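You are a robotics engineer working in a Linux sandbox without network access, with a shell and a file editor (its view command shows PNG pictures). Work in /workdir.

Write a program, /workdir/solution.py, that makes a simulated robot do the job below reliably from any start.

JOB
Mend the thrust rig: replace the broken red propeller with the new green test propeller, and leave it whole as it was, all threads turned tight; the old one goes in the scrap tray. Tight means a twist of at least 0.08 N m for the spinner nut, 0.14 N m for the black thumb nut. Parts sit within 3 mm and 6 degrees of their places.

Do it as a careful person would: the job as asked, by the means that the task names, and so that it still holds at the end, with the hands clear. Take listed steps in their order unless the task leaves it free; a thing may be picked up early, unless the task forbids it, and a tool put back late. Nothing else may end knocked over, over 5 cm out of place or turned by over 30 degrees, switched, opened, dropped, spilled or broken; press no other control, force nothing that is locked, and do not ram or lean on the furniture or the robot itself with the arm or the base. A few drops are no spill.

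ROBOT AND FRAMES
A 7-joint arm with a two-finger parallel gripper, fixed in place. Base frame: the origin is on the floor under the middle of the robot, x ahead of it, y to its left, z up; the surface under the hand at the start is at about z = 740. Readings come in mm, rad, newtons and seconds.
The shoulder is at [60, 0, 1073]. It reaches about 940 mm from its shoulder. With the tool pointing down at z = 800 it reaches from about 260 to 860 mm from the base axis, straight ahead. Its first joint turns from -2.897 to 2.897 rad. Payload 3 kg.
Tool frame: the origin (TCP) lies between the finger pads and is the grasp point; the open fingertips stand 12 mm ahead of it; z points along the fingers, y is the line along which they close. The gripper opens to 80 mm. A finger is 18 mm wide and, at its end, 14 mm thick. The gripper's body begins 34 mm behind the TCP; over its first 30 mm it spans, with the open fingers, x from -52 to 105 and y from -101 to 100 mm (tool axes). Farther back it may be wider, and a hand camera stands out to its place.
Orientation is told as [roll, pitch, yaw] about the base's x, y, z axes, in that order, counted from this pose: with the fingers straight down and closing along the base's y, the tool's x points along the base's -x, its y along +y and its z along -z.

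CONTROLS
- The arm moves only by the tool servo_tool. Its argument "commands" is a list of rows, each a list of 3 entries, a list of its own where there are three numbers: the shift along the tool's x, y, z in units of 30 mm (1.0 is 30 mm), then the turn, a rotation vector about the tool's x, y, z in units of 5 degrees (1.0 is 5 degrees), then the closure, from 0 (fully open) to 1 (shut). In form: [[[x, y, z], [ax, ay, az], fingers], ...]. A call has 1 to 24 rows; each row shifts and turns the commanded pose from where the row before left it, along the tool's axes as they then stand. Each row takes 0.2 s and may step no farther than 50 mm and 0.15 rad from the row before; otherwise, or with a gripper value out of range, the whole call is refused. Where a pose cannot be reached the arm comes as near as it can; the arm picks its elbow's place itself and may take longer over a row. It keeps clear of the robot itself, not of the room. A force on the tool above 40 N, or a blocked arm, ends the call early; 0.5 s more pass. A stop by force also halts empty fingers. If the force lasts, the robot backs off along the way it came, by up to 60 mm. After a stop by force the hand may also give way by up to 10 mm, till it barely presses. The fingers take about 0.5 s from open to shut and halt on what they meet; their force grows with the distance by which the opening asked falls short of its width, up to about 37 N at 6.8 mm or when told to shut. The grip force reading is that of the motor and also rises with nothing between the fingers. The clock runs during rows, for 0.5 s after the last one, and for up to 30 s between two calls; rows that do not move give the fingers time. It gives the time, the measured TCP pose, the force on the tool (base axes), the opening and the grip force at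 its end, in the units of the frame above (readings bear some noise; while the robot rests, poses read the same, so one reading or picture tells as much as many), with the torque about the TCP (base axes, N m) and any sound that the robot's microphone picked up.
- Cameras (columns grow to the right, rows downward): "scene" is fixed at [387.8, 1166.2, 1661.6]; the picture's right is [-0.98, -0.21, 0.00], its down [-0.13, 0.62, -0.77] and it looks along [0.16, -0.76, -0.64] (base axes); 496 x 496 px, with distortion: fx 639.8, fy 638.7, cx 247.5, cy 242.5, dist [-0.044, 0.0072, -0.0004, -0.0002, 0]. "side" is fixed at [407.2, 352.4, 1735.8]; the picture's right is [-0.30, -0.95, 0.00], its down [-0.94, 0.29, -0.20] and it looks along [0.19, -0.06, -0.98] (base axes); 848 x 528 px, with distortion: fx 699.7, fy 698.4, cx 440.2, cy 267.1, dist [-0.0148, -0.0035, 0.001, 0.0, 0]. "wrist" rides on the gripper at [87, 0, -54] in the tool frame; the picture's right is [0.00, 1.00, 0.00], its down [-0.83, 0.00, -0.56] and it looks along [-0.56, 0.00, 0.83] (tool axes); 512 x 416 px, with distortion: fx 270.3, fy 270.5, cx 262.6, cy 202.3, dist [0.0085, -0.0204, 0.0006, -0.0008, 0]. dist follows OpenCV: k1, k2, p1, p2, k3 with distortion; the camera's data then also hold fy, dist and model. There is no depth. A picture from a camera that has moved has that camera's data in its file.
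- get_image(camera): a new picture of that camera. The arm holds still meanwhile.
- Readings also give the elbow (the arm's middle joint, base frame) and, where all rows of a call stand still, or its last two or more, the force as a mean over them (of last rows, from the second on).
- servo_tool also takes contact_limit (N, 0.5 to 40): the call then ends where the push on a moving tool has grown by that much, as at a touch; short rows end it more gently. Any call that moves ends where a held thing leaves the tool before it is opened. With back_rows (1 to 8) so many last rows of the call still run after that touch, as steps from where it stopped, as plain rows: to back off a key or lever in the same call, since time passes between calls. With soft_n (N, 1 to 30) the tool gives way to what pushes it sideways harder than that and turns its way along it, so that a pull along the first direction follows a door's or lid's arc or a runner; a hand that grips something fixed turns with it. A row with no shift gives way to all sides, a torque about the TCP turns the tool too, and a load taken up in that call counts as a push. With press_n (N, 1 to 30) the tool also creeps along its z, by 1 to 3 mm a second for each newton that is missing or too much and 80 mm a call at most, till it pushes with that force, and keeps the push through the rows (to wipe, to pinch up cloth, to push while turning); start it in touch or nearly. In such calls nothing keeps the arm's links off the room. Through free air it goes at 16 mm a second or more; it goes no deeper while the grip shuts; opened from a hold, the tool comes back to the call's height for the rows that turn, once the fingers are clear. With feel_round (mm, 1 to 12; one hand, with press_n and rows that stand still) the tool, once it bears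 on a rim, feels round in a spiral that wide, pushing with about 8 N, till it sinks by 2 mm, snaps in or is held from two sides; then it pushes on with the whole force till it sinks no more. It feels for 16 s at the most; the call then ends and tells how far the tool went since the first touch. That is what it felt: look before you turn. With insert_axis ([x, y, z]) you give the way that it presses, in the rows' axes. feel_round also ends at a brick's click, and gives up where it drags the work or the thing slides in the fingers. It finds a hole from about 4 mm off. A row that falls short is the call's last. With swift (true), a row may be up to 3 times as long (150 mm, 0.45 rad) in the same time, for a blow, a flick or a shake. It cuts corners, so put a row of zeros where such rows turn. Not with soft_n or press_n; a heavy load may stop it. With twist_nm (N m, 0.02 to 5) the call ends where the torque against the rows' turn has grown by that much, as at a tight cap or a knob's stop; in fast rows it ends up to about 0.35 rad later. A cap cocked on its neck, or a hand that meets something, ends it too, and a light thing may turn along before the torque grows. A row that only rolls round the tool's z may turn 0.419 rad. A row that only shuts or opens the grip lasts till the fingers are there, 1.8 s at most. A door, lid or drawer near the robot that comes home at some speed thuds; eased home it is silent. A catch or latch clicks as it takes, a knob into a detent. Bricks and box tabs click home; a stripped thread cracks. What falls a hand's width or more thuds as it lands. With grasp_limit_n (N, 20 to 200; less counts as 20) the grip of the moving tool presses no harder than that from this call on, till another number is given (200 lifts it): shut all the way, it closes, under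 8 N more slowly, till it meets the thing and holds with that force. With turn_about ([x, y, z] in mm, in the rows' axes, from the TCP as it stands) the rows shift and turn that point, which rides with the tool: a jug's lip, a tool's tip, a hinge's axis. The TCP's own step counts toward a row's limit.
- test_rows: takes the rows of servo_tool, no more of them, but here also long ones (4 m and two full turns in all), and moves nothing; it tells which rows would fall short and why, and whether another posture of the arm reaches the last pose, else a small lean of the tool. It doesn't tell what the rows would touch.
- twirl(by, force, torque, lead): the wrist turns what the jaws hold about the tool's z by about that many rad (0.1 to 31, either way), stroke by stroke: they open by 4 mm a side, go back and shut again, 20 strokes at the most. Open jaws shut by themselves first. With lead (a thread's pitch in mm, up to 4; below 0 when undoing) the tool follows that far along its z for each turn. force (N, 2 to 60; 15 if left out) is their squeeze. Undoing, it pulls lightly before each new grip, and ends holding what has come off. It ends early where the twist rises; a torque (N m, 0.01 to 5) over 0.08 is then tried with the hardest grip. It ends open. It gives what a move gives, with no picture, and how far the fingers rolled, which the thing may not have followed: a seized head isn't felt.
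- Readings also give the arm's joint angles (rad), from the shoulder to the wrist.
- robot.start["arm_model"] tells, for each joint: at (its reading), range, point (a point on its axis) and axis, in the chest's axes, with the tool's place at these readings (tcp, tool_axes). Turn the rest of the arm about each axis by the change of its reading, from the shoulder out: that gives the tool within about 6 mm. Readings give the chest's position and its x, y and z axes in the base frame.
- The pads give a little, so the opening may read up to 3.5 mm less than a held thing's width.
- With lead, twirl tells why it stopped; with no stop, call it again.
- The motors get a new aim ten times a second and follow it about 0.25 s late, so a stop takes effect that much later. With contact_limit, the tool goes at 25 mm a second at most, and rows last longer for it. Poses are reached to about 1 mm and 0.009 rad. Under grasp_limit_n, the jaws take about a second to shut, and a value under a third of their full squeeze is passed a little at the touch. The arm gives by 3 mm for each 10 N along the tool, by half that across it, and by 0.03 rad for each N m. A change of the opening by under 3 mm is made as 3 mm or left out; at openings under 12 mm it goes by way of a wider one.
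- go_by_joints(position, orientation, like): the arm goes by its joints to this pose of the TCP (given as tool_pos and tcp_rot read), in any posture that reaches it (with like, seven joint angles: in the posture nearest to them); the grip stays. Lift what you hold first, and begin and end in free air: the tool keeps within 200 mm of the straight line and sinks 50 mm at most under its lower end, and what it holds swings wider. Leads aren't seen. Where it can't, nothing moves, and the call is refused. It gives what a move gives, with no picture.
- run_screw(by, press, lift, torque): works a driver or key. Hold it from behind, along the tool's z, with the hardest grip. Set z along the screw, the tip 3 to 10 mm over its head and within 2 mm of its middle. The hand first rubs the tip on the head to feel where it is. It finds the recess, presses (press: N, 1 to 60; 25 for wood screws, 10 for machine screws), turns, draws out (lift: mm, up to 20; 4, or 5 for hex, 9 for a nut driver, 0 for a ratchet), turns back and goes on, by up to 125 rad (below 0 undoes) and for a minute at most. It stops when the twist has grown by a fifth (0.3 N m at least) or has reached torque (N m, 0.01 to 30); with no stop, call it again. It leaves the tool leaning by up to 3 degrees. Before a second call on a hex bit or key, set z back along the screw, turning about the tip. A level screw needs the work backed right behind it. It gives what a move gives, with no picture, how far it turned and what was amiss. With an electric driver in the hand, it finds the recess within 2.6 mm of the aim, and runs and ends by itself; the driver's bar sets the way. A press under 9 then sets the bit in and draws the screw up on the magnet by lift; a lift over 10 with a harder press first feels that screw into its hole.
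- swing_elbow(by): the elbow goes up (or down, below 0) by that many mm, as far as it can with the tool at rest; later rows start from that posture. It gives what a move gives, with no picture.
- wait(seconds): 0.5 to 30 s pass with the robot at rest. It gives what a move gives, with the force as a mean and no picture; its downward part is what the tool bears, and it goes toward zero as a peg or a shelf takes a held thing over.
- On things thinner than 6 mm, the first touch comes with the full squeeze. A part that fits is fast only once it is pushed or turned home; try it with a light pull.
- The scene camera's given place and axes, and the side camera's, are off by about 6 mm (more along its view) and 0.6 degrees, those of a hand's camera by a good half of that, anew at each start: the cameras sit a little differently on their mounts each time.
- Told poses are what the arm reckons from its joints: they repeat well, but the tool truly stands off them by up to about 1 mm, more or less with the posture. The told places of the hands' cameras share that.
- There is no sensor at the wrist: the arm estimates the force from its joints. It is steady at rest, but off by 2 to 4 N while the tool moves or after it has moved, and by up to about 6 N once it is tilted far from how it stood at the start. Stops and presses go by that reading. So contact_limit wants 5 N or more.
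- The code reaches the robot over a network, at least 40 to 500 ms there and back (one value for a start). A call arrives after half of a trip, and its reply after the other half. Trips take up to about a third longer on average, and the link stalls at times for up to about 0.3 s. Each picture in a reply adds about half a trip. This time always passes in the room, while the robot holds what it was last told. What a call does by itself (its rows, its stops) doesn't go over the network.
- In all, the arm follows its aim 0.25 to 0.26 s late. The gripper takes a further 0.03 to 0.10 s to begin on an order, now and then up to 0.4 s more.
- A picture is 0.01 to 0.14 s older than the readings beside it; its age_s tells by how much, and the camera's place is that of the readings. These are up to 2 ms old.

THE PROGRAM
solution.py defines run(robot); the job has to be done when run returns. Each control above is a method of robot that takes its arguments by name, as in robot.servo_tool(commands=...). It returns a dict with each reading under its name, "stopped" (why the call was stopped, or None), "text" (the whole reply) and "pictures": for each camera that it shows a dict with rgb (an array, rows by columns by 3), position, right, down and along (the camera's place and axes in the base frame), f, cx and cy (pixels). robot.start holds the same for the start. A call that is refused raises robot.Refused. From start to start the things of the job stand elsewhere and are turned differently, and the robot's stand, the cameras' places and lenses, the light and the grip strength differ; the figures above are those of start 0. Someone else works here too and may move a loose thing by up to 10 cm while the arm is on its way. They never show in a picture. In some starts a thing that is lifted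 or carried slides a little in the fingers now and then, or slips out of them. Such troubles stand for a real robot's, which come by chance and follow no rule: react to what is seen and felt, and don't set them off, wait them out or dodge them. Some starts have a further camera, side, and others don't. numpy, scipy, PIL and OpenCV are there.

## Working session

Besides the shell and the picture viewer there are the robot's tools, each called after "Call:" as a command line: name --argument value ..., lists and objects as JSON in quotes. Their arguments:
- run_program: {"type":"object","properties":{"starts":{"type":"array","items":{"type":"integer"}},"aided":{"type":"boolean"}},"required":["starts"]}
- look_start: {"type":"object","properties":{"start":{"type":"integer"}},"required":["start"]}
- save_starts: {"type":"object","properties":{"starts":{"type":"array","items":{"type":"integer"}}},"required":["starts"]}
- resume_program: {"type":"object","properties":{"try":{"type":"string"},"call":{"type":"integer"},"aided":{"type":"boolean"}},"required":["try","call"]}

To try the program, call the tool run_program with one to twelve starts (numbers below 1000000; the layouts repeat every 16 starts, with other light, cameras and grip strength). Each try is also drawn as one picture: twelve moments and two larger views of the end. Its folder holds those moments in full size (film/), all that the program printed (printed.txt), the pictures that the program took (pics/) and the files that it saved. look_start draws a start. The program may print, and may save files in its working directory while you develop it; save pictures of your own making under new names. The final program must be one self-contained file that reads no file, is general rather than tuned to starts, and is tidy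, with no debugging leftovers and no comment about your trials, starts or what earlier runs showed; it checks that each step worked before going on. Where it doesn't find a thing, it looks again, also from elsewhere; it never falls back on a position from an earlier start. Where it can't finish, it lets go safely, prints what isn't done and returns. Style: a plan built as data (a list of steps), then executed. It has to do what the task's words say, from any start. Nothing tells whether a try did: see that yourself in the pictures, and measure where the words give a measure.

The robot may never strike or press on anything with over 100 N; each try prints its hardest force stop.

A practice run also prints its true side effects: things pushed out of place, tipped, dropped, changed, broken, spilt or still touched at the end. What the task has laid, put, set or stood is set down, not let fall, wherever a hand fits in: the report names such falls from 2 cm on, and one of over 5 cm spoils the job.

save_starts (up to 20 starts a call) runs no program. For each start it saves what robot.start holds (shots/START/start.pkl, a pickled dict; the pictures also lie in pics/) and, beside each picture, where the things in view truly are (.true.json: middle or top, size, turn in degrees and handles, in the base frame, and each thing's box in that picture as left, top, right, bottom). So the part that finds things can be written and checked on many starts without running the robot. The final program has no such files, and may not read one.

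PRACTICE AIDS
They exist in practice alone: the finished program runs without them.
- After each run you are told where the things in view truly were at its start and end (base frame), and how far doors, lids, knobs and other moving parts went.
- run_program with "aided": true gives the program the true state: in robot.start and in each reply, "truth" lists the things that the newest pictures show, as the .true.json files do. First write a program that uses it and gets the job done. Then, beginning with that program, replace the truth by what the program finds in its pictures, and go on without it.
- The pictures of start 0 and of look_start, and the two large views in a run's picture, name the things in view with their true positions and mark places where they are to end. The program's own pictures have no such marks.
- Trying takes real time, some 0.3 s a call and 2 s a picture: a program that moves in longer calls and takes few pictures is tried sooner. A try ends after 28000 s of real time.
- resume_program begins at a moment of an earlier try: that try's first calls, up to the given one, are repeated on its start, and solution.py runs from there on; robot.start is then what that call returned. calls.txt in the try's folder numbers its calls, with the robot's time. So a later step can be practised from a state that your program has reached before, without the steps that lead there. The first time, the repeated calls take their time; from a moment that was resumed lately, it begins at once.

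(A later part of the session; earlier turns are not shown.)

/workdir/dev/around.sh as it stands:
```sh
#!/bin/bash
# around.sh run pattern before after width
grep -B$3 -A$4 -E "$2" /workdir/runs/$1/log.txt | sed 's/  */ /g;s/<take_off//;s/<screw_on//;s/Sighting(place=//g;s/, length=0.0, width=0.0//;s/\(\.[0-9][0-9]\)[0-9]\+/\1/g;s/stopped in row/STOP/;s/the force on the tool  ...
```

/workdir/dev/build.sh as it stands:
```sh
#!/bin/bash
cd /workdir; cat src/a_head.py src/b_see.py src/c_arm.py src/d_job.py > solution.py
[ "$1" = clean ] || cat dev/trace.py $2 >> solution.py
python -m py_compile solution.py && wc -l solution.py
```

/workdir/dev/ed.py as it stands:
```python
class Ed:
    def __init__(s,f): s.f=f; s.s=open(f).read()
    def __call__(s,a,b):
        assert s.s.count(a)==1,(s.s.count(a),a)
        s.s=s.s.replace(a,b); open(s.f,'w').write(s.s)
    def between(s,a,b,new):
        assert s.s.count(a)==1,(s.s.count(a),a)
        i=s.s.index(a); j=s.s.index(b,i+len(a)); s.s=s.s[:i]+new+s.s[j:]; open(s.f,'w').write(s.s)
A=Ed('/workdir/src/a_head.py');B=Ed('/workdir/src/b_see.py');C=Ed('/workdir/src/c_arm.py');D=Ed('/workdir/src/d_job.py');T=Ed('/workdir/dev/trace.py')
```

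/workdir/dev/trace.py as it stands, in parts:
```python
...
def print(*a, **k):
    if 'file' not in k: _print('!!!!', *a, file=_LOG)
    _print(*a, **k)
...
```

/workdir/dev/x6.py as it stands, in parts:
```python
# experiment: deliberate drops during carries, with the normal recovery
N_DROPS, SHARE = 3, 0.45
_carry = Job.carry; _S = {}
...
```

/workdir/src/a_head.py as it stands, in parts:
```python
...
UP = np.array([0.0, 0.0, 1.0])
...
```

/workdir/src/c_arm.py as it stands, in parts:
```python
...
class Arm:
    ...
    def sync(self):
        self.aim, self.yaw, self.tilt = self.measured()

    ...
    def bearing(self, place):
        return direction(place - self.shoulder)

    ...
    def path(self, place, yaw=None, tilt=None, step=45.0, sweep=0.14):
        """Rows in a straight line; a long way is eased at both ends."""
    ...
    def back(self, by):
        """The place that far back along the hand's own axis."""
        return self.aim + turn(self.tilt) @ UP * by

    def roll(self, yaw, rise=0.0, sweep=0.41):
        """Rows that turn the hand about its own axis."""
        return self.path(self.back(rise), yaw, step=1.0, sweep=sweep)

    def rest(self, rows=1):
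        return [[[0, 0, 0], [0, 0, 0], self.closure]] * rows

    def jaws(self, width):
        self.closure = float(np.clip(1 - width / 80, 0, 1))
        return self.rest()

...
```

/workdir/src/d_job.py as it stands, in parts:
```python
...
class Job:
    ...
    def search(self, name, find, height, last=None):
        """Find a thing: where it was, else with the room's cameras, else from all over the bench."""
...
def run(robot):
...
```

Call:
run_program --starts '[28,30,31,32,33,34,35,36,37,38,39,43]' --aided true

```text
start 28: the program ran to its end; ended at 1145 s after 636 calls; force stops 0; side effects: none; picture: runs/026_start28/film.png
truly, at the start (base frame, mm): green test propeller middle [573.0, 35.0, 762.0], turned -60.0 degrees; propeller guard middle [675.0, 362.0, 850.0], turned -90.0 degrees; spinner nut middle [675.0, 362.0, 826.0], turned -90.0 degrees; black thumb nut middle [675.0, 280.0, 850.0], turned -90.0 degrees; black thumb nut middle [675.0, 444.0, 850.0], turned -90.0 degrees; broken red propeller middle [684.0, 368.0, 811.0], turned -145.0 degrees; scrap tray top [740.0, 40.0, 744.0], turned -90.0 degrees; timer battery middle [600.0, 590.0, 751.0], turned -82.0 degrees
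truly, at the end (base frame, mm): green test propeller middle [675.0, 361.0, 811.0], turned 35.0 degrees; propeller guard middle [674.0, 362.0, 850.0], turned -90.0 degrees; spinner nut middle [675.0, 362.0, 826.0], turned -97.0 degrees; black thumb nut middle [675.0, 280.0, 850.0], turned 115.0 degrees; black thumb nut middle [675.0, 444.0, 850.0], turned 161.0 degrees; broken red propeller middle [729.0, 48.0, 748.0], turned -88.0 degrees; scrap tray top [740.0, 40.0, 744.0], turned -90.0 degrees; propeller peg middle [573.0, 35.0, 753.0], turned -60.0 degrees
The rig is mended.

start 30: the program ran to its end; ended at 1229 s after 636 calls; force stops 0; side effects: none; picture: runs/026_start30/film.png
truly, at the start (base frame, mm): green test propeller middle [627.0, 192.0, 762.0], turned -84.0 degrees; propeller guard middle [725.0, 412.0, 850.0], turned -90.0 degrees; spinner nut middle [725.0, 412.0, 826.0], turned -90.0 degrees; black thumb nut middle [725.0, 330.0, 850.0], turned -90.0 degrees; black thumb nut middle [725.0, 494.0, 850.0], turned -90.0 degrees; broken red propeller middle [734.0, 418.0, 811.0], turned -145.0 degrees; scrap tray top [782.0, 176.0, 744.0], turned 98.0 degrees
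truly, at the end (base frame, mm): green test propeller middle [725.0, 412.0, 811.0], turned -144.0 degrees; propeller guard middle [725.0, 411.0, 850.0], turned -90.0 degrees; spinner nut middle [725.0, 412.0, 826.0], turned -152.0 degrees; black thumb nut middle [725.0, 330.0, 850.0], turned 154.0 degrees; black thumb nut middle [725.0, 494.0, 850.0], turned 13.0 degrees; broken red propeller middle [773.0, 185.0, 748.0], turned -80.0 degrees; scrap tray top [782.0, 176.0, 744.0], turned 98.0 degrees; propeller peg middle [627.0, 192.0, 753.0], turned -84.0 degrees; scrap tray middle [782.0, 176.0, 755.0], turned 98.0 degrees
The rig is mended.

start 31: the program ran to its end; ended at 1264 s after 708 calls; force stops 0; side effects: none; picture: runs/026_start31/film.png
truly, at the start (base frame, mm): green test propeller middle [500.0, 397.0, 762.0], turned -36.0 degrees; propeller guard middle [363.0, 663.0, 850.0], turned -45.0 degrees; spinner nut middle [363.0, 663.0, 826.0], turned -45.0 degrees; black thumb nut middle [421.0, 605.0, 850.0], turned -45.0 degrees; black thumb nut middle [305.0, 721.0, 850.0], turned -45.0 degrees; broken red propeller middle [365.0, 674.0, 811.0], turned -100.0 degrees; scrap tray top [636.0, 481.0, 744.0], turned -45.0 degrees
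truly, at the end (base frame, mm): green test propeller middle [363.0, 663.0, 811.0], turned -100.0 degrees; propeller guard middle [363.0, 663.0, 850.0], turned -45.0 degrees; spinner nut middle [363.0, 663.0, 826.0], turned -128.0 degrees; black thumb nut middle [421.0, 605.0, 850.0], turned 174.0 degrees; black thumb nut middle [305.0, 721.0, 850.0], turned -81.0 degrees; broken red propeller middle [623.0, 484.0, 748.0], turned -44.0 degrees; scrap tray top [636.0, 481.0, 744.0], turned -45.0 degrees; propeller peg middle [500.0, 397.0, 753.0], turned -36.0 degrees
take off the spinner nut: stopped in row 24: the held thing left the tool; the commanded pose is now the measured one
screw the near thumb nut on tight: the near thumb nut is not where it was seen
The rig is mended.

start 32: the program ran to its end; ended at 1325 s after 671 calls; force stops 0; side effects: none; picture: runs/026_start32/film.png
truly, at the start (base frame, mm): green test propeller middle [540.0, 96.0, 762.0], turned -78.0 degrees; propeller guard middle [625.0, 412.0, 850.0], turned -90.0 degrees; spinner nut middle [625.0, 412.0, 826.0], turned -90.0 degrees; black thumb nut middle [625.0, 330.0, 850.0], turned -90.0 degrees; black thumb nut middle [625.0, 494.0, 850.0], turned -90.0 degrees; broken red propeller middle [634.0, 418.0, 811.0], turned -145.0 degrees; scrap tray top [686.0, 221.0, 744.0], turned 92.0 degrees; propeller peg middle [540.0, 96.0, 753.0], turned -78.0 degrees
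truly, at the end (base frame, mm): green test propeller middle [626.0, 412.0, 811.0], turned -144.0 degrees; propeller guard middle [626.0, 412.0, 850.0], turned -90.0 degrees; spinner nut middle [625.0, 412.0, 826.0], turned -153.0 degrees; black thumb nut middle [625.0, 330.0, 850.0], turned 156.0 degrees; black thumb nut middle [625.0, 494.0, 850.0], turned -94.0 degrees; broken red propeller middle [678.0, 232.0, 748.0], turned -97.0 degrees; scrap tray top [686.0, 221.0, 744.0], turned 92.0 degrees; propeller peg middle [540.0, 96.0, 753.0], turned -78.0 degrees; scrap tray middle [686.0, 221.0, 755.0], turned 92.0 degrees
take off the far thumb nut: stopped in row 21: the held thing left the tool; the commanded pose is now the measured one
The rig is mended.

start 33: the program ran to its end; ended at 1185 s after 653 calls; force stops 0; side effects: none; picture: runs/026_start33/film.png
truly, at the start (base frame, mm): green test propeller middle [681.0, 66.0, 762.0], turned -111.0 degrees; propeller guard middle [675.0, 412.0, 850.0], turned -90.0 degrees; spinner nut middle [675.0, 412.0, 826.0], turned -90.0 degrees; black thumb nut middle [675.0, 330.0, 850.0], turned -90.0 degrees; black thumb nut middle [675.0, 494.0, 850.0], turned -90.0 degrees; broken red propeller middle [684.0, 418.0, 811.0], turned -145.0 degrees; scrap tray top [579.0, 241.0, 744.0], turned -177.0 degrees; scrap tray middle [579.0, 241.0, 755.0], turned -177.0 degrees
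truly, at the end (base frame, mm): green test propeller middle [675.0, 412.0, 811.0], turned -145.0 degrees; propeller guard middle [675.0, 412.0, 850.0], turned -90.0 degrees; spinner nut middle [675.0, 412.0, 826.0], turned -108.0 degrees; black thumb nut middle [675.0, 330.0, 850.0], turned -133.0 degrees; black thumb nut middle [675.0, 494.0, 850.0], turned -178.0 degrees; broken red propeller middle [593.0, 231.0, 748.0], turned 173.0 degrees; scrap tray top [579.0, 241.0, 744.0], turned -177.0 degrees; scrap tray middle [579.0, 241.0, 755.0], turned -177.0 degrees; propeller peg middle [681.0, 66.0, 753.0], turned -111.0 degrees
The rig is mended.

start 34: the program ran to its end; ended at 1187 s after 641 calls; force stops 0; side effects: none; picture: runs/026_start34/film.png
truly, at the start (base frame, mm): green test propeller middle [630.0, 231.0, 762.0], turned -81.0 degrees; propeller guard middle [725.0, 412.0, 850.0], turned -90.0 degrees; spinner nut middle [725.0, 412.0, 826.0], turned -90.0 degrees; black thumb nut middle [725.0, 330.0, 850.0], turned -90.0 degrees; black thumb nut middle [725.0, 494.0, 850.0], turned -90.0 degrees; broken red propeller middle [734.0, 418.0, 811.0], turned -145.0 degrees; scrap tray top [790.0, 90.0, 744.0], turned -90.0 degrees
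truly, at the end (base frame, mm): green test propeller middle [725.0, 412.0, 811.0], turned -144.0 degrees; propeller guard middle [725.0, 412.0, 850.0], turned -90.0 degrees; spinner nut middle [725.0, 412.0, 826.0], turned 155.0 degrees; black thumb nut middle [725.0, 330.0, 850.0], turned -135.0 degrees; black thumb nut middle [725.0, 494.0, 850.0], turned -55.0 degrees; broken red propeller middle [781.0, 102.0, 748.0], turned -89.0 degrees; scrap tray top [790.0, 90.0, 744.0], turned -90.0 degrees; propeller peg middle [630.0, 231.0, 753.0], turned -81.0 degrees
The rig is mended.

start 35: the program ran to its end; ended at 1238 s after 655 calls; force stops 0; side effects: none; picture: runs/026_start35/film.png
truly, at the start (base frame, mm): green test propeller middle [508.0, 259.0, 762.0], turned -116.0 degrees; propeller guard middle [675.0, 462.0, 850.0], turned -90.0 degrees; spinner nut middle [675.0, 462.0, 826.0], turned -90.0 degrees; black thumb nut middle [675.0, 380.0, 850.0], turned -90.0 degrees; black thumb nut middle [675.0, 544.0, 850.0], turned -90.0 degrees; broken red propeller middle [684.0, 468.0, 811.0], turned -145.0 degrees; scrap tray top [740.0, 140.0, 744.0], turned -90.0 degrees; scrap tray middle [740.0, 140.0, 755.0], turned -90.0 degrees; propeller peg middle [508.0, 259.0, 753.0], turned -116.0 degrees
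truly, at the end (base frame, mm): green test propeller middle [675.0, 462.0, 811.0], turned -144.0 degrees; propeller guard middle [675.0, 462.0, 850.0], turned -90.0 degrees; spinner nut middle [675.0, 462.0, 826.0], turned -148.0 degrees; black thumb nut middle [675.0, 380.0, 850.0], turned -129.0 degrees; black thumb nut middle [675.0, 544.0, 850.0], turned -98.0 degrees; broken red propeller middle [732.0, 151.0, 748.0], turned -93.0 degrees; scrap tray top [740.0, 140.0, 744.0], turned -90.0 degrees; propeller peg middle [508.0, 259.0, 753.0], turned -116.0 degrees; scrap tray middle [740.0, 140.0, 755.0], turned -90.0 degrees
The rig is mended.

start 36: the program ran to its end; ended at 1253 s after 645 calls; force stops 1, the hardest at 67 N; side effects: none; picture: runs/026_start36/film.png
truly, at the start (base frame, mm): green test propeller middle [528.0, 253.0, 762.0], turned -72.0 degrees; propeller guard middle [675.0, 462.0, 850.0], turned -90.0 degrees; spinner nut middle [675.0, 462.0, 826.0], turned -90.0 degrees; black thumb nut middle [675.0, 380.0, 850.0], turned -90.0 degrees; black thumb nut middle [675.0, 544.0, 850.0], turned -90.0 degrees; broken red propeller middle [684.0, 468.0, 811.0], turned -145.0 degrees; scrap tray top [740.0, 140.0, 744.0], turned -90.0 degrees; propeller peg middle [528.0, 253.0, 753.0], turned -72.0 degrees
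truly, at the end (base frame, mm): green test propeller middle [675.0, 462.0, 811.0], turned -145.0 degrees; propeller guard middle [675.0, 463.0, 850.0], turned -90.0 degrees; spinner nut middle [675.0, 462.0, 826.0], turned 158.0 degrees; black thumb nut middle [675.0, 380.0, 850.0], turned -135.0 degrees; black thumb nut middle [675.0, 544.0, 850.0], turned -82.0 degrees; broken red propeller middle [731.0, 152.0, 748.0], turned -92.0 degrees; scrap tray top [740.0, 140.0, 744.0], turned -90.0 degrees; propeller peg middle [528.0, 253.0, 753.0], turned -72.0 degrees; scrap tray middle [740.0, 140.0, 755.0], turned -90.0 degrees
screw the far thumb nut on tight: stopped in row 13: the force on the tool passed its limit at 67 N (the readings are from after the stop); the commanded pose is now the measured one
The rig is mended.

start 37: the program ran to its end; ended at 1337 s after 631 calls; force stops 0; side effects: none; picture: runs/026_start37/film.png
truly, at the start (base frame, mm): green test propeller middle [651.0, 120.0, 762.0], turned -92.0 degrees; propeller guard middle [725.0, 412.0, 850.0], turned -90.0 degrees; spinner nut middle [725.0, 412.0, 826.0], turned -90.0 degrees; black thumb nut middle [725.0, 330.0, 850.0], turned -90.0 degrees; black thumb nut middle [725.0, 494.0, 850.0], turned -90.0 degrees; broken red propeller middle [734.0, 418.0, 811.0], turned -145.0 degrees; scrap tray top [790.0, 90.0, 744.0], turned -90.0 degrees
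truly, at the end (base frame, mm): green test propeller middle [725.0, 411.0, 811.0], turned -144.0 degrees; propeller guard middle [725.0, 411.0, 850.0], turned -90.0 degrees; spinner nut middle [725.0, 412.0, 826.0], turned -162.0 degrees; black thumb nut middle [725.0, 330.0, 850.0], turned 147.0 degrees; black thumb nut middle [725.0, 494.0, 850.0], turned -13.0 degrees; broken red propeller middle [784.0, 101.0, 748.0], turned -97.0 degrees; scrap tray top [790.0, 90.0, 744.0], turned -90.0 degrees; propeller peg middle [650.0, 120.0, 753.0], turned -92.0 degrees
The rig is mended.

start 38: the program ran to its end; ended at 1236 s after 650 calls; force stops 0; side effects: none; picture: runs/026_start38/film.png
truly, at the start (base frame, mm): green test propeller middle [661.0, 73.0, 762.0], turned -91.0 degrees; propeller guard middle [725.0, 412.0, 850.0], turned -90.0 degrees; spinner nut middle [725.0, 412.0, 826.0], turned -90.0 degrees; black thumb nut middle [725.0, 330.0, 850.0], turned -90.0 degrees; black thumb nut middle [725.0, 494.0, 850.0], turned -90.0 degrees; broken red propeller middle [734.0, 418.0, 811.0], turned -145.0 degrees; scrap tray top [790.0, 90.0, 744.0], turned -90.0 degrees; propeller peg middle [661.0, 73.0, 753.0], turned -91.0 degrees
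truly, at the end (base frame, mm): green test propeller middle [726.0, 412.0, 811.0], turned -144.0 degrees; propeller guard middle [724.0, 412.0, 850.0], turned -90.0 degrees; spinner nut middle [725.0, 412.0, 826.0], turned -87.0 degrees; black thumb nut middle [725.0, 330.0, 850.0], turned 124.0 degrees; black thumb nut middle [725.0, 494.0, 850.0], turned -116.0 degrees; broken red propeller middle [784.0, 101.0, 748.0], turned -92.0 degrees; scrap tray top [790.0, 90.0, 744.0], turned -90.0 degrees; propeller peg middle [661.0, 73.0, 753.0], turned -91.0 degrees
The rig is mended.

start 39: the program ran to its end; ended at 1123 s after 633 calls; force stops 0; side effects: none; picture: runs/026_start39/film.png
truly, at the start (base frame, mm): green test propeller middle [595.0, 191.0, 762.0], turned -122.0 degrees; propeller guard middle [675.0, 462.0, 850.0], turned -90.0 degrees; spinner nut middle [675.0, 462.0, 826.0], turned -90.0 degrees; black thumb nut middle [675.0, 380.0, 850.0], turned -90.0 degrees; black thumb nut middle [675.0, 544.0, 850.0], turned -90.0 degrees; broken red propeller middle [684.0, 468.0, 811.0], turned -145.0 degrees; scrap tray top [729.0, 216.0, 744.0], turned -102.0 degrees; propeller peg middle [595.0, 191.0, 753.0], turned -122.0 degrees
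truly, at the end (base frame, mm): green test propeller middle [675.0, 462.0, 811.0], turned -145.0 degrees; propeller guard middle [675.0, 463.0, 850.0], turned -90.0 degrees; spinner nut middle [675.0, 462.0, 826.0], turned -156.0 degrees; black thumb nut middle [675.0, 380.0, 850.0], turned 155.0 degrees; black thumb nut middle [675.0, 544.0, 850.0], turned 1.0 degrees; broken red propeller middle [723.0, 230.0, 748.0], turned -101.0 degrees; scrap tray top [729.0, 216.0, 744.0], turned -102.0 degrees; propeller peg middle [595.0, 191.0, 753.0], turned -122.0 degrees; scrap tray middle [729.0, 216.0, 755.0], turned -102.0 degrees
The rig is mended.

start 43: the program ran to its end; ended at 1205 s after 643 calls; force stops 0; side effects: none; picture: runs/026_start43/film.png
truly, at the start (base frame, mm): green test propeller middle [522.0, 187.0, 762.0], turned -116.0 degrees; propeller guard middle [625.0, 412.0, 850.0], turned -90.0 degrees; spinner nut middle [625.0, 412.0, 826.0], turned -90.0 degrees; black thumb nut middle [625.0, 330.0, 850.0], turned -90.0 degrees; black thumb nut middle [625.0, 494.0, 850.0], turned -90.0 degrees; broken red propeller middle [634.0, 418.0, 811.0], turned -145.0 degrees; scrap tray top [690.0, 90.0, 744.0], turned -90.0 degrees; scrap tray middle [690.0, 90.0, 755.0], turned -90.0 degrees; propeller peg middle [522.0, 187.0, 753.0], turned -116.0 degrees
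truly, at the end (base frame, mm): green test propeller middle [625.0, 412.0, 811.0], turned -144.0 degrees; propeller guard middle [625.0, 412.0, 850.0], turned -90.0 degrees; spinner nut middle [625.0, 412.0, 826.0], turned -104.0 degrees; black thumb nut middle [625.0, 330.0, 850.0], turned -130.0 degrees; black thumb nut middle [625.0, 494.0, 850.0], turned 168.0 degrees; broken red propeller middle [681.0, 102.0, 748.0], turned -92.0 degrees; scrap tray top [690.0, 90.0, 744.0], turned -90.0 degrees; propeller peg middle [522.0, 187.0, 753.0], turned -116.0 degrees; scrap tray middle [690.0, 90.0, 755.0], turned -90.0 degrees
The rig is mended.
```

```bash
cd /workdir; cp -r src /tmp/src_026; mkdir -p keep; cp -r src keep/src_026; dev/around.sh 026_start36 '67 N' 16 16 230
```

```text
 592 1150.5 grip<shut_on<regrip grasp=20 [674.4 542.8 863.3] y4.17 [ 3.3 -3.6] F [ 2.1 -0.9 1.2] Tz 0.08 op 20.3 g 18.7 q0.6,1.2,0.3,-0.3 
 593 1153.8 turn_nut<tighten [674. 543.9 860.8] y-1.13 [ 3.1 -3.7] F [3.9 4.3 0.3] Tz 0.10 op 20.3 g 17.3 q0.8,1.2,-0.3,0.3 
 = turn_nut False
 594 1158.5 regrip<tighten [674.6 542.7 861.7] y4.17 [ 3.2 -3.6] F [ 0.7 -0.5 -1.5] Tz -0.02 op 28.9 g 0.1 q0.6,1.2,0.4,-0.4 
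 595 1160.0 settle<regrip<tighten [674.1 543.7 861.6] y4.17 [ 3.1 -3.6] F [ 0.3 -0.7 0.8] Tz 0.14 op 28.9 g 0.0 q0.6,1.2,0.4,-0.4 
 596 1161.5 grip<shut_on<regrip grasp=20 [674.5 543.2 861.8] y4.17 [ 3.1 -3.5] F [ 1.6 -2. 0.4] Tz 0.11 op 20.3 g 18.5 q0.6,1.3,0.4,-0.4 
 597 1164.8 turn_nut<tighten [674.5 543. 860.8] y-1.14 [ 2.9 -3.6] F [ 2.5 -3. 2. ] Tz 0.03 op 20.7 g 18.9 q0.8,1.2,-0.2,0.2 
 = turn_nut False
 598 1169.3 regrip<tighten [674.1 543.4 859.9] y4.17 [ 3. -3.6] F [-0.1 -1.3 0. ] Tz 0.03 op 29.6 g 0.0 q0.6,1.3,0.4,-0.4 
 599 1170.8 grip<shut_on<regrip grasp=20 [674.4 543.3 860.4] y4.17 [ 3. -3.6] F [ 1.4 -2.2 -0.3] Tz -0.01 op 19.9 g 18.0 q0.6,1.3,0.4,-0.4 
 600 1174.1 turn_nut<tighten [674.2 543.5 859.7] y-1.13 [ 2.9 -3.6] F [4.7 0.5 0.7] Tz -0.02 op 19.9 g 18.6 q0.8,1.2,-0.2,0.2 
 = turn_nut False
 601 1177.8 regrip<tighten [674.3 543.2 859.5] y4.18 [ 2.7 -3.6] F [ 0.4 -0.1 0.3] Tz 0.00 op 28.9 g 0.2 q0.6,1.3,0.4,-0.4 
 602 1179.3 grip<shut_on<regrip grasp=20 [674.7 543.4 859.1] y4.17 [ 2.8 -3.4] F [ 2.2 -1. 0.7] Tz 0.01 op 20.3 g 19.1 q0.6,1.3,0.4,-0.4 
 603 1182.5 turn_nut<tighten [673.6 545.1 858.1] y-1.13 [ 2.9 -3.6] F [5.8 2.6 0.3] Tz 0.03 op 20.7 g 20.0 q0.8,1.2,-0.2,0.2 
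 = turn_nut False
 604 1186.8 regrip<tighten [654.9 558.1 854.7] y3.20 [ 3.4 -1.7] F [-4.2 -0.3 1.7] Tz -0.03 op 29.2 g 0.0 q0.6,1.2,0.3,-0.3 STOP 13: the force on the tool passed its limit at 67 N (the readings are from after the stop); the 
!!!! screw the far thumb nut on tight: STOP 13: the force on the tool passed its limit at 67 N (the readings are from after the stop)
 605 1186.8 v095 look wrist [('black thu', [675, 544, 850], -55, 0)]
 606 1188.8 recover [653.8 561. 855.4] y3.21 [ 3.6 -2. ] F [0.1 4.2 0.1] Tz 0.08 op 36.7 g 0.1 q0.6,1.2,0.3,-0.3 
 607 1191.8 recover conta=20 [654.4 555.4 904.6] y3.21 [ 3.2 -2. ] F [ 1.2 0.8 -0.3] Tz -0.04 op 37.4 g 0.0 q0.6,1.2,0.4,-0.3 
 608 1192.8 regrip<tighten [654.4 555.4 904.5] y3.21 [ 3.2 -2. ] F [ 1.2 0.8 -0.3] Tz -0.03 op 32.4 g 0.0 q0.6,1.2,0.4,-0.3 
 609 1194.9 travel<regrip<tighten [672.3 538.5 905.6] y1.17 [ 4.8 -2.3] F [ 0.2 0.3 -1.3] Tz 0.10 op 32.4 g 0.1 q0.7,1.1,0.1,-0.1 
 610 1197.6 creep<travel<regrip conta=12 [674.5 542.7 861.5] y1.17 [ 4.8 -2.3] F [ 1.2 -1.3 0. ] Tz 0.13 op 32.4 g 0.2 q0.7,1.2,0.1,-0.1 
 611 1198.9 grip<shut_on<regrip grasp=200 [674.6 542.7 861.5] y1.17 [ 4.8 -2.3] F [ 1.6 -1.3 0.1] Tz 0.16 op 19.9 g 41.1 q0.7,1.2,0.1,-0.1 
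 612 1201.4 turn_nut<tighten [673.7 543. 861.9] y0.28 [ 1.5 -5.4] F [-0.4 -1.7 2.1] Tz 0.32 op 19.5 g 41.0 q0.8,1.2,-0.0,-0.0 
 = turn_nut False
 613 1204.5 regrip<tighten [673.4 543. 861. ] y4.18 [ 1.4 -5.3] F [-0.6 -1.6 -0.4] Tz 0.10 op 29.6 g 0.0 q0.6,1.2,0.4,-0.5 
 614 1205.6 regrip<tighten [674.6 543.2 861.5] y4.16 [ 3. -3.7] F [-0.2 -0.6 0.4] Tz 0.08 op 29.6 g 0.1 q0.6,1.3,0.4,-0.4 
 615 1207.3 grip<shut_on<regrip grasp=20 [674.5 543.2 861.4] y4.16 [ 3. -3.6] F [ 0.1 -0.4 -0.1] Tz 0.14 op 19.9 g 16.9 q0.6,1.3,0.4,-0.4 
 616 1210.7 turn_nut<tighten [674.1 543.5 861.8] y-1.13 [ 3.3 -3.6] F [ 0.8 -1.8 2.3] Tz 0.20 op 20.3 g 19.4 q0.8,1.2,-0.2,0.2 
 = turn_nut False
 617 1212.9 regrip<pull_up<tighten [674.6 542.7 861.1] y1.17 [ 3. -3.6] F [-0.5 0.2 -0.5] Tz 0.05 op 29.2 g 0.1 q0.7,1.2,0.1,-0.1 
 618 1214.0 regrip<pull_up<tighten [674.3 543.5 861.5] y1.17 [ 5.5 -2.5] F [ 1.6 -0.1 -0.5] Tz 0.04 op 29.2 g 0.1 q0.7,1.2,0.1,-0.1 
```

```bash
cd /workdir; for r in runs/0{13,14,15,16,17,23,26}_*; do grep -H "passed its limit" $r/log.txt 2>/dev/null | grep -v '!!!!' | sed 's/  */ /g' | cut -c1-250; done; for r in runs/026_*; do echo $r $(grep -c go_by_joints $r/calls.txt) $(grep -o ' q[-0-9.]*,[-0-9.]*,[-0-9.]*' $r/log.txt | awk -F, '{v=$3<0?-$3:$3; if(v>m)m=v}END{print m}') $(grep -c "out of reach, appr" $r/log.txt); done
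```

```text
runs/017_start10/log.txt: 534 1094.9 regrip<pull_up<tighten [235. 719.8 856.5] y0.45 [-0.3 0.1] F [-0.5 1.5 1.3] Tz -0.10 op 29.0 g 0.1 stopped in row 5: the force on the tool passed its limit at 40 N (the readings are from after the stop); the c
runs/017_start8/log.txt: 209 420.9 turn_nut<unscrew<hold [433.3 592. 837. ] y4.47 [ 0.1 -0.1] F [ 1. -0.2 -0.7] Tz 0.01 op 14.7 g 41.1 stopped in row 13: the force on the tool passed its limit at 40 N (the readings are from after the stop); the 
runs/023_start9/log.txt: 593 1142.7 rise<travel<look_at [502.6 469.3 864.4] y2.08 [32.9 20.1] F [-4. 4. -2.8] Tz -0.48 op 45.0 g 0.0 stopped in row 5: the force on the tool passed its limit at 52 N (the readings are from after the stop); the c
runs/023_start9/log.txt: 597 1148.8 rise<travel<look_at [498.2 462.6 886. ] y2.12 [40.5 28.2] F [-0.6 4.5 -2.5] Tz 0.07 op 53.0 g 0.0 stopped in row 4: the force on the tool passed its limit at 49 N (the readings are from after the stop); the c
runs/026_start36/log.txt: 604 1186.8 regrip<tighten<screw_on [654.9 558.1 854.7] y3.20 [ 3.4 -1.7] F [-4.2 -0.3 1.7] Tz -0.03 op 29.2 g 0.0 q0.6,1.2,0.3,-0.3 stopped in row 13: the force on the tool passed its limit at 67 N (the readings are from aft
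runs/026_start28 17 0.8 0
runs/026_start30 9 0.8 0
runs/026_start31 19 0.9 0
runs/026_start32 18 0.8 0
runs/026_start33 16 0.8 0
runs/026_start34 12 0.7 0
runs/026_start35 13 0.9 0
runs/026_start36 13 0.8 0
runs/026_start37 10 0.8 0
runs/026_start38 16 0.8 0
runs/026_start39 12 0.8 0
runs/026_start43 15 0.8 0
```

```bash
cd /workdir; python - <<'E'
import glob,re,numpy as np,collections
for d in sorted(glob.glob('runs/026_*'))[:12]:
    L=open(d+'/log.txt').read().split('\n'); C=open(d+'/calls.txt').read().split('\n')
    idx={int(l.split()[0]):i for i,l in enumerate(L) if re.match(r' *\d+ +\d',l)}
    out=[]
    for c in C:
        if 'go_by' in c:
            n=int(c.split()[0]); a,b=L[idx[n-1]],L[idx[n]]
            q=lambda l:re.search(r' q([-\d.,]+)',l).group(1).split(',')
            p=lambda l:np.array([float(x) for x in re.search(r'\[([^\]]*)\]',l).group(1).split()])
            out.append('%s:%s>%s/%.1fs/r%d/z%d'%(b.split()[2].split('<')[-1][:7],q(a)[2],q(b)[2],float(b.split()[1])-float(a.split()[1]),np.hypot(p(b)[0]-60,p(b)[1]),p(b)[2]-740))
    if d[-2:] in('28','31','36'): print(d,' '.join(out))
    print(d,'max after',max(abs(float(o.split('>')[1].split('/')[0])) for o in out),'max t',max(float(o.split('/')[1][:-1]) for o in out))
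E
grep -n " q[-0-9.]*,[-0-9.]*,-\?0\.[789]" runs/026_start35/log.txt | sed 's/  */ /g' | cut -c1-170 | head -20
```

```text
runs/026_start28 measure:-0.3>-0.1/1.1s/r714/z225 measure:0.5>0.1/1.4s/r714/z226 measure:0.4>0.1/1.4s/r714/z225 feel_to:-0.6>-0.1/1.7s/r713/z215 look_at:-0.5>-0.1/1.7s/r481/z240 look_at:0.4>0.1/1.3s/r712/z216 overvie:-0.3>-0.1/1.2s/r637/z225 regrip:-0.3>-0.1/1.3s/r713/z215 look_at:0.3>0.1/1.2s/r690/z215 look_at:0.4>-0.1/1.5s/r670/z240 feel_to:0.6>0.1/1.5s/r713/z215 look_at:-0.4>-0.1/1.7s/r523/z241 look_at:-0.4>-0.0/1.4s/r541/z241 feel_to:0.4>0.1/1.3s/r676/z217 look_at:-0.6>-0.2/1.9s/r482/z241 feel_to:0.3>0.1/1.3s/r757/z216 check_g:-0.6>0.1/1.9s/r713/z225
runs/026_start28 max after 0.2 max t 1.9
runs/026_start30 max after 0.1 max t 1.7
runs/026_start31 look_at:0.4>-0.0/1.5s/r686/z303 measure:0.4>0.0/1.3s/r728/z225 measure:0.3>0.1/1.2s/r728/z224 feel_to:-0.5>-0.1/1.5s/r727/z215 look_at:-0.2>0.0/1.3s/r402/z368 regrip:-0.4>-0.0/1.4s/r703/z214 look_at:0.5>0.1/1.5s/r639/z270 regrip:-0.3>-0.1/1.2s/r761/z215 look_at:0.3>0.3/1.2s/r514/z270 pick_gu:0.4>-0.1/1.5s/r728/z216 look_at:-0.3>-0.0/1.2s/r705/z214 look_at:0.5>0.1/1.5s/r464/z239 look_at:-0.3>-0.3/1.5s/r519/z240 check_g:-0.3>0.0/1.4s/r728/z224 look_at:-0.3>-0.0/1.5s/r533/z240 feel_to:0.4>0.1/1.3s/r703/z215 look_at:-0.4>-0.1/1.4s/r645/z240 feel_to:0.5>0.1/1.6s/r760/z216 check_g:-0.6>-0.1/1.5s/r728/z225
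runs/026_start31 max after 0.3 max t 1.6
runs/026_start32 max after 0.2 max t 1.9
runs/026_start33 max after 0.2 max t 1.7
runs/026_start34 max after 0.1 max t 1.8
runs/026_start35 max after 0.2 max t 2.2
runs/026_start36 look_at:0.3>0.0/1.4s/r732/z302 measure:0.3>0.0/1.4s/r770/z224 measure:0.3>0.0/1.3s/r770/z225 feel_to:-0.6>0.1/1.9s/r768/z215 regrip:-0.4>-0.1/1.4s/r722/z215 look_at:0.3>0.0/2.1s/r768/z214 overvie:-0.3>0.1/1.6s/r699/z224 look_at:0.3>0.0/1.4s/r526/z215 look_at:-0.5>-0.1/1.7s/r534/z241 feel_to:0.4>0.0/1.4s/r768/z214 look_at:-0.5>0.1/1.8s/r594/z240 feel_to:0.7>0.2/1.8s/r722/z215 look_at:-0.4>0.0/1.6s/r446/z241
runs/026_start36 max after 0.2 max t 2.1
runs/026_start37 max after 0.1 max t 2.1
runs/026_start38 max after 0.1 max t 2.5
runs/026_start39 max after 0.1 max t 1.9
runs/026_start43 max after 0.3 max t 1.8
86: 65 108.4 turn_nut<unscrew<hold [674.8 380. 860. ] y4.01 [-0.2 -0. ] F [ 0.2 -1.3 -2.4] Tz 0.00 op 19.9 g 42.0 q-0.0,1.0,0.8,-0.8 
90: 68 117.4 turn_nut<unscrew<hold [674.8 380.4 861.4] y4.01 [-0.1 0.1] F [-0.4 -1.4 -1.2] Tz 0.00 op 19.1 g 42.2 q-0.0,1.0,0.8,-0.8 
96: 73 128.5 turn_nut<unscrew<hold [674.8 380.2 860.1] y4.01 [-0.4 -0. ] F [-2. -3.2 0.7] Tz 0.01 op 19.9 g 41.8 q-0.0,1.0,0.8,-0.8 
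101: 77 138.3 turn_nut<unscrew<hold [675. 380.4 860.7] y4.01 [-0.5 -0.2] F [-0.6 -1.4 1.1] Tz 0.16 op 19.5 g 41.6 q-0.0,1.0,0.8,-0.8 
105: 80 146.7 turn_nut<unscrew<hold [674.8 380.2 862. ] y4.02 [ 0. -0.2] F [ 1.1 0.5 -1.1] Tz -0.11 op 19.9 g 42.1 q-0.0,1.0,0.8,-0.8 
110: 84 156.6 turn_nut<unscrew<hold [674.6 379.9 863.6] y4.01 [-0.1 -0.1] F [-0.1 -1.3 1. ] Tz -0.02 op 19.5 g 42.0 q-0.1,1.0,0.9,-0.8 
112: 85 158.4 comes_free<unscrew<hold [674.6 379.9 863.7] y4.01 [-0.2 -0.1] F [ 0.9 -1.2 -7.9] Tz -0.05 op 19.5 g 41.9 q-0.1,1.0,0.8,-0.8 
113: 86 159.3 comes_free<unscrew<hold [674.6 379.9 863.7] y4.01 [-0.2 -0.3] F [-2.4 -3.5 -1.9] Tz -0.06 op 19.5 g 41.9 q-0.0,1.0,0.8,-0.8 
118: 90 169.0 turn_nut<unscrew<hold [674.8 380.4 862.8] y4.02 [ 0.2 -0.2] F [ 2.7 1.1 -0.6] Tz 0.09 op 19.9 g 42.1 q-0.1,1.0,0.9,-0.8 
120: 91 170.6 comes_free<unscrew<hold [674.8 380.3 862.8] y4.02 [ 0.3 -0.1] F [ 4.7 2.4 -6.5] Tz 0.09 op 19.9 g 41.7 q-0.1,1.0,0.9,-0.8 
121: 92 171.5 comes_free<unscrew<hold [674.8 380.3 862.8] y4.02 [ 0.2 -0.2] F [ 2.7 0.6 -1.1] Tz 0.09 op 19.9 g 41.9 q-0.1,1.0,0.9,-0.8 
125: 95 180.2 turn_nut<unscrew<hold [674.5 380.5 864.2] y4.01 [ 0.2 -0.1] F [ 1. -1.9 -1.5] Tz 0.05 op 19.9 g 41.7 q-0.1,1.0,0.8,-0.8 
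127: 96 181.9 comes_free<unscrew<hold [674.7 380.5 867.9] y4.01 [ 0.3 -0.1] F [-0.5 -1.8 1.2] Tz 0.06 op 19.9 g 41.7 q-0.1,1.0,0.8,-0.8 
128: 97 182.8 comes_free<unscrew<hold [674.7 380.6 864.4] y4.01 [ 0.2 -0.1] F [ 0.8 -1.1 0.8] Tz 0.06 op 19.9 g 42.2 q-0.0,1.0,0.8,-0.8 
277: 219 425.4 turn_nut<unscrew<hold [674.5 462. 831.4] y4.10 [0. 0.1] F [ 1.2 -0.2 -2.5] Tz 0.01 op 14.4 g 41.8 q0.2,1.1,0.7,-0.7 
281: 222 434.3 turn_nut<unscrew<hold [674.3 462. 832.9] y4.09 [-0.1 0.1] F [ 0.3 -0.2 -0.9] Tz -0.19 op 14.4 g 42.4 q0.2,1.1,0.7,-0.7 
287: 227 446.0 turn_nut<unscrew<hold [674.8 462.1 831.8] y4.08 [-0.1 -0.1] F [-0.6 -0.5 -1.9] Tz 0.05 op 14.8 g 42.0 q0.2,1.1,0.7,-0.7 
293: 232 457.7 turn_nut<unscrew<hold [674.7 462. 833.3] y4.09 [0.3 0.1] F [ 0.7 -2.9 -3.2] Tz 0.01 op 14.4 g 41.9 q0.2,1.1,0.7,-0.7 
297: 235 465.8 turn_nut<unscrew<hold [674.7 462.2 834.9] y4.10 [ 0. -0.] F [ 0.5 -0.2 -1.8] Tz -0.04 op 14.4 g 42.2 q0.2,1.1,0.7,-0.7 
302: 239 475.5 turn_nut<unscrew<hold [674.7 462.3 833.8] y4.11 [-0.1 0.2] F [-1.9 -0.5 -1.1] Tz 0.08 op 14.8 g 42.2 q0.2,1.2,0.7,-0.7 
```

```bash
cd /workdir; python - <<'E'
exec(open('dev/ed.py').read())
C.between('        """In free air: bring the elbow','            self.run(self.path(self.back(50))','''        """In free air: bring the elbow back over the line from the shoulder to the hand, if it has drifted aside.

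        A hand that is rolled far round draws the elbow aside by itself, so the drift can only be told otherwise.
        """
        joints, aim = np.array(self.now['joint angles']), self.aim
        if abs(joints[2]) > 0.3 and abs(self.yaw - self.bearing(aim)) < 1:
''')
D('''"""Open, go back round the nut and grip it again."""''','''"""Open, go back round the nut with the fingertips lifted clear, and grip it again."""''')
D("max(nut.rise, 1.0), tilt)","max(nut.rise, 1.5), tilt)")
D("""            arm.run(arm.jaws(nut.wide + 9) + arm.roll(yaw))
            arm.sync()
            if np.linalg.norm(pose - arm.place) > 3 or np.linalg.norm(tilt - arm.tilt) > 0.02:
                arm.run(arm.path(pose, yaw, tilt) + arm.rest())
""","""            arm.run(arm.jaws(nut.wide + 9) + arm.path(arm.aim + UP * 4) + arm.roll(yaw))
            arm.sync()
            arm.run(arm.path(pose, yaw, tilt) + arm.rest())
""")
D("* (way < 0 or nut.rise > 0)","* (way < 0 or nut.rise > 2)")
E
dev/around.sh 026_start31 'left the tool' 3 70 200 | grep -E 'look|grip|= |!!!|carry' | head -50
```

```text
 261 485.7 v039 look<unscrew<hold wrist [('spinner n', [362, 663, 841], -140, 0), ('broken re', [365, 674, 811], -100, 0)]
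 = roomiest (([293.95, 382.68, 753.8 ]), (0.68), ([-0., -0., 0.]))
 262 491.2 carry<lower_onto<set_aside [281.1 440.7 806.1] y0.69 [-0.2 0. ] F [-1.9 -0.1 0.8] Tz 0.03 op 0.0 g 30.1 q0.7,0.4,0.3,-0.3 STOP 24: the held thing left the tool
!!!! take off the spinner nut: STOP 24: the held thing left the tool
 263 491.2 v040 look wrist [('spinner n', [277, 465, 755], -142, 0), ('black thu', [362, 445, 746], -133, 0)]
 266 499.2 travel<look_at<confirm [268.6 415.8 930.2] y1.10 [0.2 0. ] F [-0.6 -1.5 -0.5] Tz 0.04 op 30.0 g 0.0 q0.6,-0.0,0.5,0.0 
 267 500.7 square_elbow<travel<look_at [268. 415.4 979.9] y1.11 [0.2 0. ] F [-0.1 0.1 0. ] Tz -0.14 op 30.0 g 0.0 q0.6,-0.1,0.5,0.1 
 268 502.2 square_elbow<travel<look_at [267.9 415.4 979.6] y1.11 [0.2 0. ] F [-0.3 1.1 1.2] Tz -0.01 op 30.0 g 0.1 q1.0,-0.1,0.1,0.0 
 269 503.6 square_elbow<travel<look_at [268.8 416.4 930.2] y1.11 [0.2 0. ] F [1.5 1.8 0.5] Tz -0.03 op 30.0 g 0.1 q1.0,-0.0,0.1,0.0 
 270 503.6 v041 look<look_at<confirm wrist [('spinner n', [277, 465, 755], -142, 0)]
 = find_nuts []
 273 508.0 v042 look<overviews<find_fallen wrist 
 = find_changes []
 275 510.8 v043 look<overviews<find_fallen wrist [('spinner n', [277, 465, 755], -142, 0)]
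 = find_changes [([279.35, 465.71, 750.1 ]), yaw=0.0, score=0.14, eye=([ 176.91, 481.63, 1127.77]))]
 = roomiest (([276.63, 466.13, 758.6 ]), (1.08), ([ 0., -0., 0.]))
 281 525.9 grip<grab<hold grasp=200 [277.5 465.8 758.2] y1.08 [-0.1 0.1] F [0.9 1. 2.2] Tz 0.02 op 14.5 g 39.3 q1.1,0.5,0.0,-0.0 
 282 525.9 v044 look<grab<hold wrist [('spinner n', [277, 464, 756], -142, 0), ('black thu', [362, 445, 746], -133, 0)]
 284 527.5 v045 look<grab<hold wrist [('spinner n', [277, 464, 763], -142, 0), ('black thu', [362, 445, 746], -133, 0)]
 = roomiest (([293.9 , 382.69, 753.2 ]), (1.08), ([-0., 0., 0.]))
 285 531.2 carry<lower_onto<set_aside [294.7 382.5 778.3] y1.08 [-0.1 0.1] F [ 0.5 0.7 -0.4] Tz 0.05 op 14.5 g 39.0 q1.0,0.4,0.0,-0.0 
 = touch 753.1
 291 542.1 v046 look<set_aside wrist [('spinner n', [295, 382, 750], -142, 0), ('black thu', [362, 445, 746], -133, 0)]
 294 545.7 v047 look<set_aside wrist [('spinner n', [295, 382, 750], -142, 0), ('black thu', [362, 445, 746], -133, 0)]
 295 548.3 rise<travel<look_at [294.7 382.4 904.6] y1.08 [-0.1 0.1] F [0.5 0.3 0.1] Tz -0.07 op 29.5 g 0.0 q1.0,0.0,0.1,-0.0 
 296 551.7 travel<look_at<confirm [613.8 465.5 930.9] y0.70 [-0.1 -0.1] F [0.5 0.2 0.5] Tz 0.13 op 29.5 g 0.0 q0.8,0.7,-0.1,0.1 
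 297 551.7 v048 look<look_at<confirm wrist [('scrap tra', [636, 481, 755], -45, 0)]
 = find_tray ([636.25, 481.38, 762.1 ]), yaw=2.37, score=0.87)
 298 555.6 travel<look_at<blades_on_shaft [351.3 640.4 904.8] y1.14 [-0.1 -0.2] F [-0.2 0.6 0.5] Tz 0.07 op 29.5 g 0.1 q1.1,0.7,0.1,-0.0 
 299 555.6 v049 look<look_at<blades_on_shaft wrist [('broken re', [365, 674, 811], -100, 0)]
 = find_propeller ([361.67, 662.92, 811.1 ]), yaw=1.40, score=(0.13), length=(94.71), width=(19.21))
 = blades_on_shaft 1.40
 300 557.4 grip_top<pick_propeller<hold [362.2 662.2 844.2] y1.40 [-0. -0.1] F [-0.2 1.1 0.3] Tz -0.02 op 29.5 g 0.0 q1.1,0.8,0.1,-0.1 
 301 559.2 creep<grip_top<pick_propeller conta=12 [361.3 662. 820.3] y1.40 [-0. -0.1] F [0.1 1.9 0.3] Tz 0.11 op 29.5 g 0.0 q1.1,0.9,0.1,-0.1 
 302 560.6 settle<grip_top<pick_propeller [362.2 662.8 819.3] y1.40 [-0. -0.1] F [-0.8 1.5 -0.2] Tz 0.16 op 29.5 g 0.1 q1.1,0.9,0.1,-0.1 
 303 562.0 settle<grip_top<pick_propeller [361.9 663. 819.6] y1.40 [-0. -0.1] F [-0.9 1.8 1.2] Tz 0.21 op 29.5 g 0.0 q1.1,0.9,0.1,-0.1 
 304 563.4 settle<grip_top<pick_propeller [361.9 662. 820. ] y1.41 [0. 0.3] F [0. 1.2 0.5] Tz 0.13 op 29.5 g 0.0 q1.1,0.9,0.1,-0.1 
 305 564.9 settle<grip_top<pick_propeller [361.9 663.4 820.1] y1.40 [0. 0.3] F [0.5 0.5 0.6] Tz 0.03 op 29.5 g 0.0 q1.1,0.9,0.1,-0.1 
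 306 566.1 grip<shut_on<grip_top grasp=200 [361.8 663.5 820.2] y1.40 [-0.1 -0.2] F [0.2 0. 0.6] Tz 0.12 op 14.0 g 39.6 q1.1,0.9,0.1,-0.1 
 307 566.1 v050 look<pick_propeller<hold wrist [('broken re', [364, 674, 811], -100, 0)]
 309 568.9 v051 look<pick_propeller<hold wrist [('broken re', [364, 673, 831], -100, 0)]
 = roomiest (([628.63, 474.78, 758.2 ]), (2.37), ([ 0., -0., 0.]))
 310 574.8 carry<lower_onto<scrap [383.1 529.1 801.8] y1.92 [0.3 0.1] F [-1.2 0.2 1. ] Tz 0.05 op 14.0 g 38.7 q0.8,0.6,0.2,-0.2 
 311 579.2 carry<lower_onto<scrap [629.4 475.4 801. ] y2.37 [0.4 0. ] F [-0.4 -0.4 0.4] Tz 0.06 op 14.0 g 38.4 q0.5,1.0,0.2,-0.3 
 = touch 757.7
 316 587.9 v052 look<scrap wrist [('broken re', [623, 484, 748], -44, 0), ('scrap tra', [636, 481, 755], -45, 0)]
 317 587.9 v053 look<scrap wrist [('broken re', [623, 484, 748], -44, 0), ('scrap tra', [636, 481, 755], -45, 0)]
 320 591.5 v054 look<scrap wrist [('broken re', [623, 484, 748], -44, 0), ('scrap tra', [636, 481, 755], -45, 0)]
```

```bash
cd /workdir; python - <<'E'
import glob,re,numpy as np
# lowest fingertip heights while gripping thumb nuts
for d in sorted(glob.glob('runs/026_*')):
    L=open(d+'/log.txt').read().split('\n'); b=[float(l.split()[-1]) for l in L if '= feel_top 86' in l][0]-22; step=''; m={}
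    for l in L:
        if l.startswith('####'): step=l[5:30]
        if 'thumb' in step+'thumb'*('near' in step or 'far' in step) and re.search(r' (turn_nut|regrip|grip<shut_on<regrip)',l) and '[' in l and 'look' not in l:
            g=re.findall(r'\[([^\]]*)\]',l); z=float(g[0].split()[2]); t=np.radians(np.hypot(*map(float,g[1].split()))); op=float(re.search(r' op ([\d.]+)',l).group(1))
            m.setdefault(step[:17],[]).append(z-12*np.cos(t)-np.hypot(op/2+14,9)*np.sin(t)-(b+5))
    print(d,'guard top',b+5,{k:round(min(v),1) for k,v in m.items()})
E
```

```text
runs/026_start28 guard top 844.7 {'take off the near': np.float64(2.2), 'take off the far ': np.float64(1.8), 'screw the near th': np.float64(0.3), 'screw the far thu': np.float64(0.6)}
runs/026_start30 guard top 844.7 {'take off the near': np.float64(2.0), 'take off the far ': np.float64(1.8), 'screw the near th': np.float64(1.0), 'screw the far thu': np.float64(0.1)}
runs/026_start31 guard top 844.1 {'take off the near': np.float64(1.8), 'take off the far ': np.float64(2.4), 'screw the near th': np.float64(1.0), 'screw the far thu': np.float64(0.1)}
runs/026_start32 guard top 844.8 {'take off the near': np.float64(2.0), 'take off the far ': np.float64(2.2), 'screw the near th': np.float64(1.2), 'screw the far thu': np.float64(0.7)}
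runs/026_start33 guard top 844.7 {'take off the near': np.float64(1.5), 'take off the far ': np.float64(2.1), 'screw the near th': np.float64(0.3), 'screw the far thu': np.float64(0.0)}
runs/026_start34 guard top 845.1 {'take off the near': np.float64(1.9), 'take off the far ': np.float64(1.6), 'screw the near th': np.float64(0.9), 'screw the far thu': np.float64(0.5)}
runs/026_start35 guard top 844.9 {'take off the near': np.float64(2.2), 'take off the far ': np.float64(2.3), 'screw the near th': np.float64(1.2), 'screw the far thu': np.float64(0.3)}
runs/026_start36 guard top 844.1 {'take off the near': np.float64(1.9), 'take off the far ': np.float64(1.7), 'screw the near th': np.float64(1.0), 'screw the far thu': np.float64(-3.4)}
runs/026_start37 guard top 844.4 {'take off the near': np.float64(2.3), 'take off the far ': np.float64(1.9), 'screw the near th': np.float64(1.2), 'screw the far thu': np.float64(0.7)}
runs/026_start38 guard top 844.9 {'take off the near': np.float64(2.4), 'take off the far ': np.float64(2.0), 'screw the near th': np.float64(0.5), 'screw the far thu': np.float64(0.5)}
runs/026_start39 guard top 845.5 {'take off the near': np.float64(2.7), 'take off the far ': np.float64(2.0), 'screw the near th': np.float64(0.1), 'screw the far thu': np.float64(0.8)}
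runs/026_start43 guard top 844.8 {'take off the near': np.float64(2.1), 'take off the far ': np.float64(2.6), 'screw the near th': np.float64(0.9), 'screw the far thu': np.float64(0.7)}
```

```bash
cd /workdir; sed -i 's/N_DROPS, SHARE = 3, 0.45/N_DROPS, SHARE = 3, 0.85/' dev/x6.py; dev/build.sh dev dev/x6.py
```

```text
1838 solution.py
```

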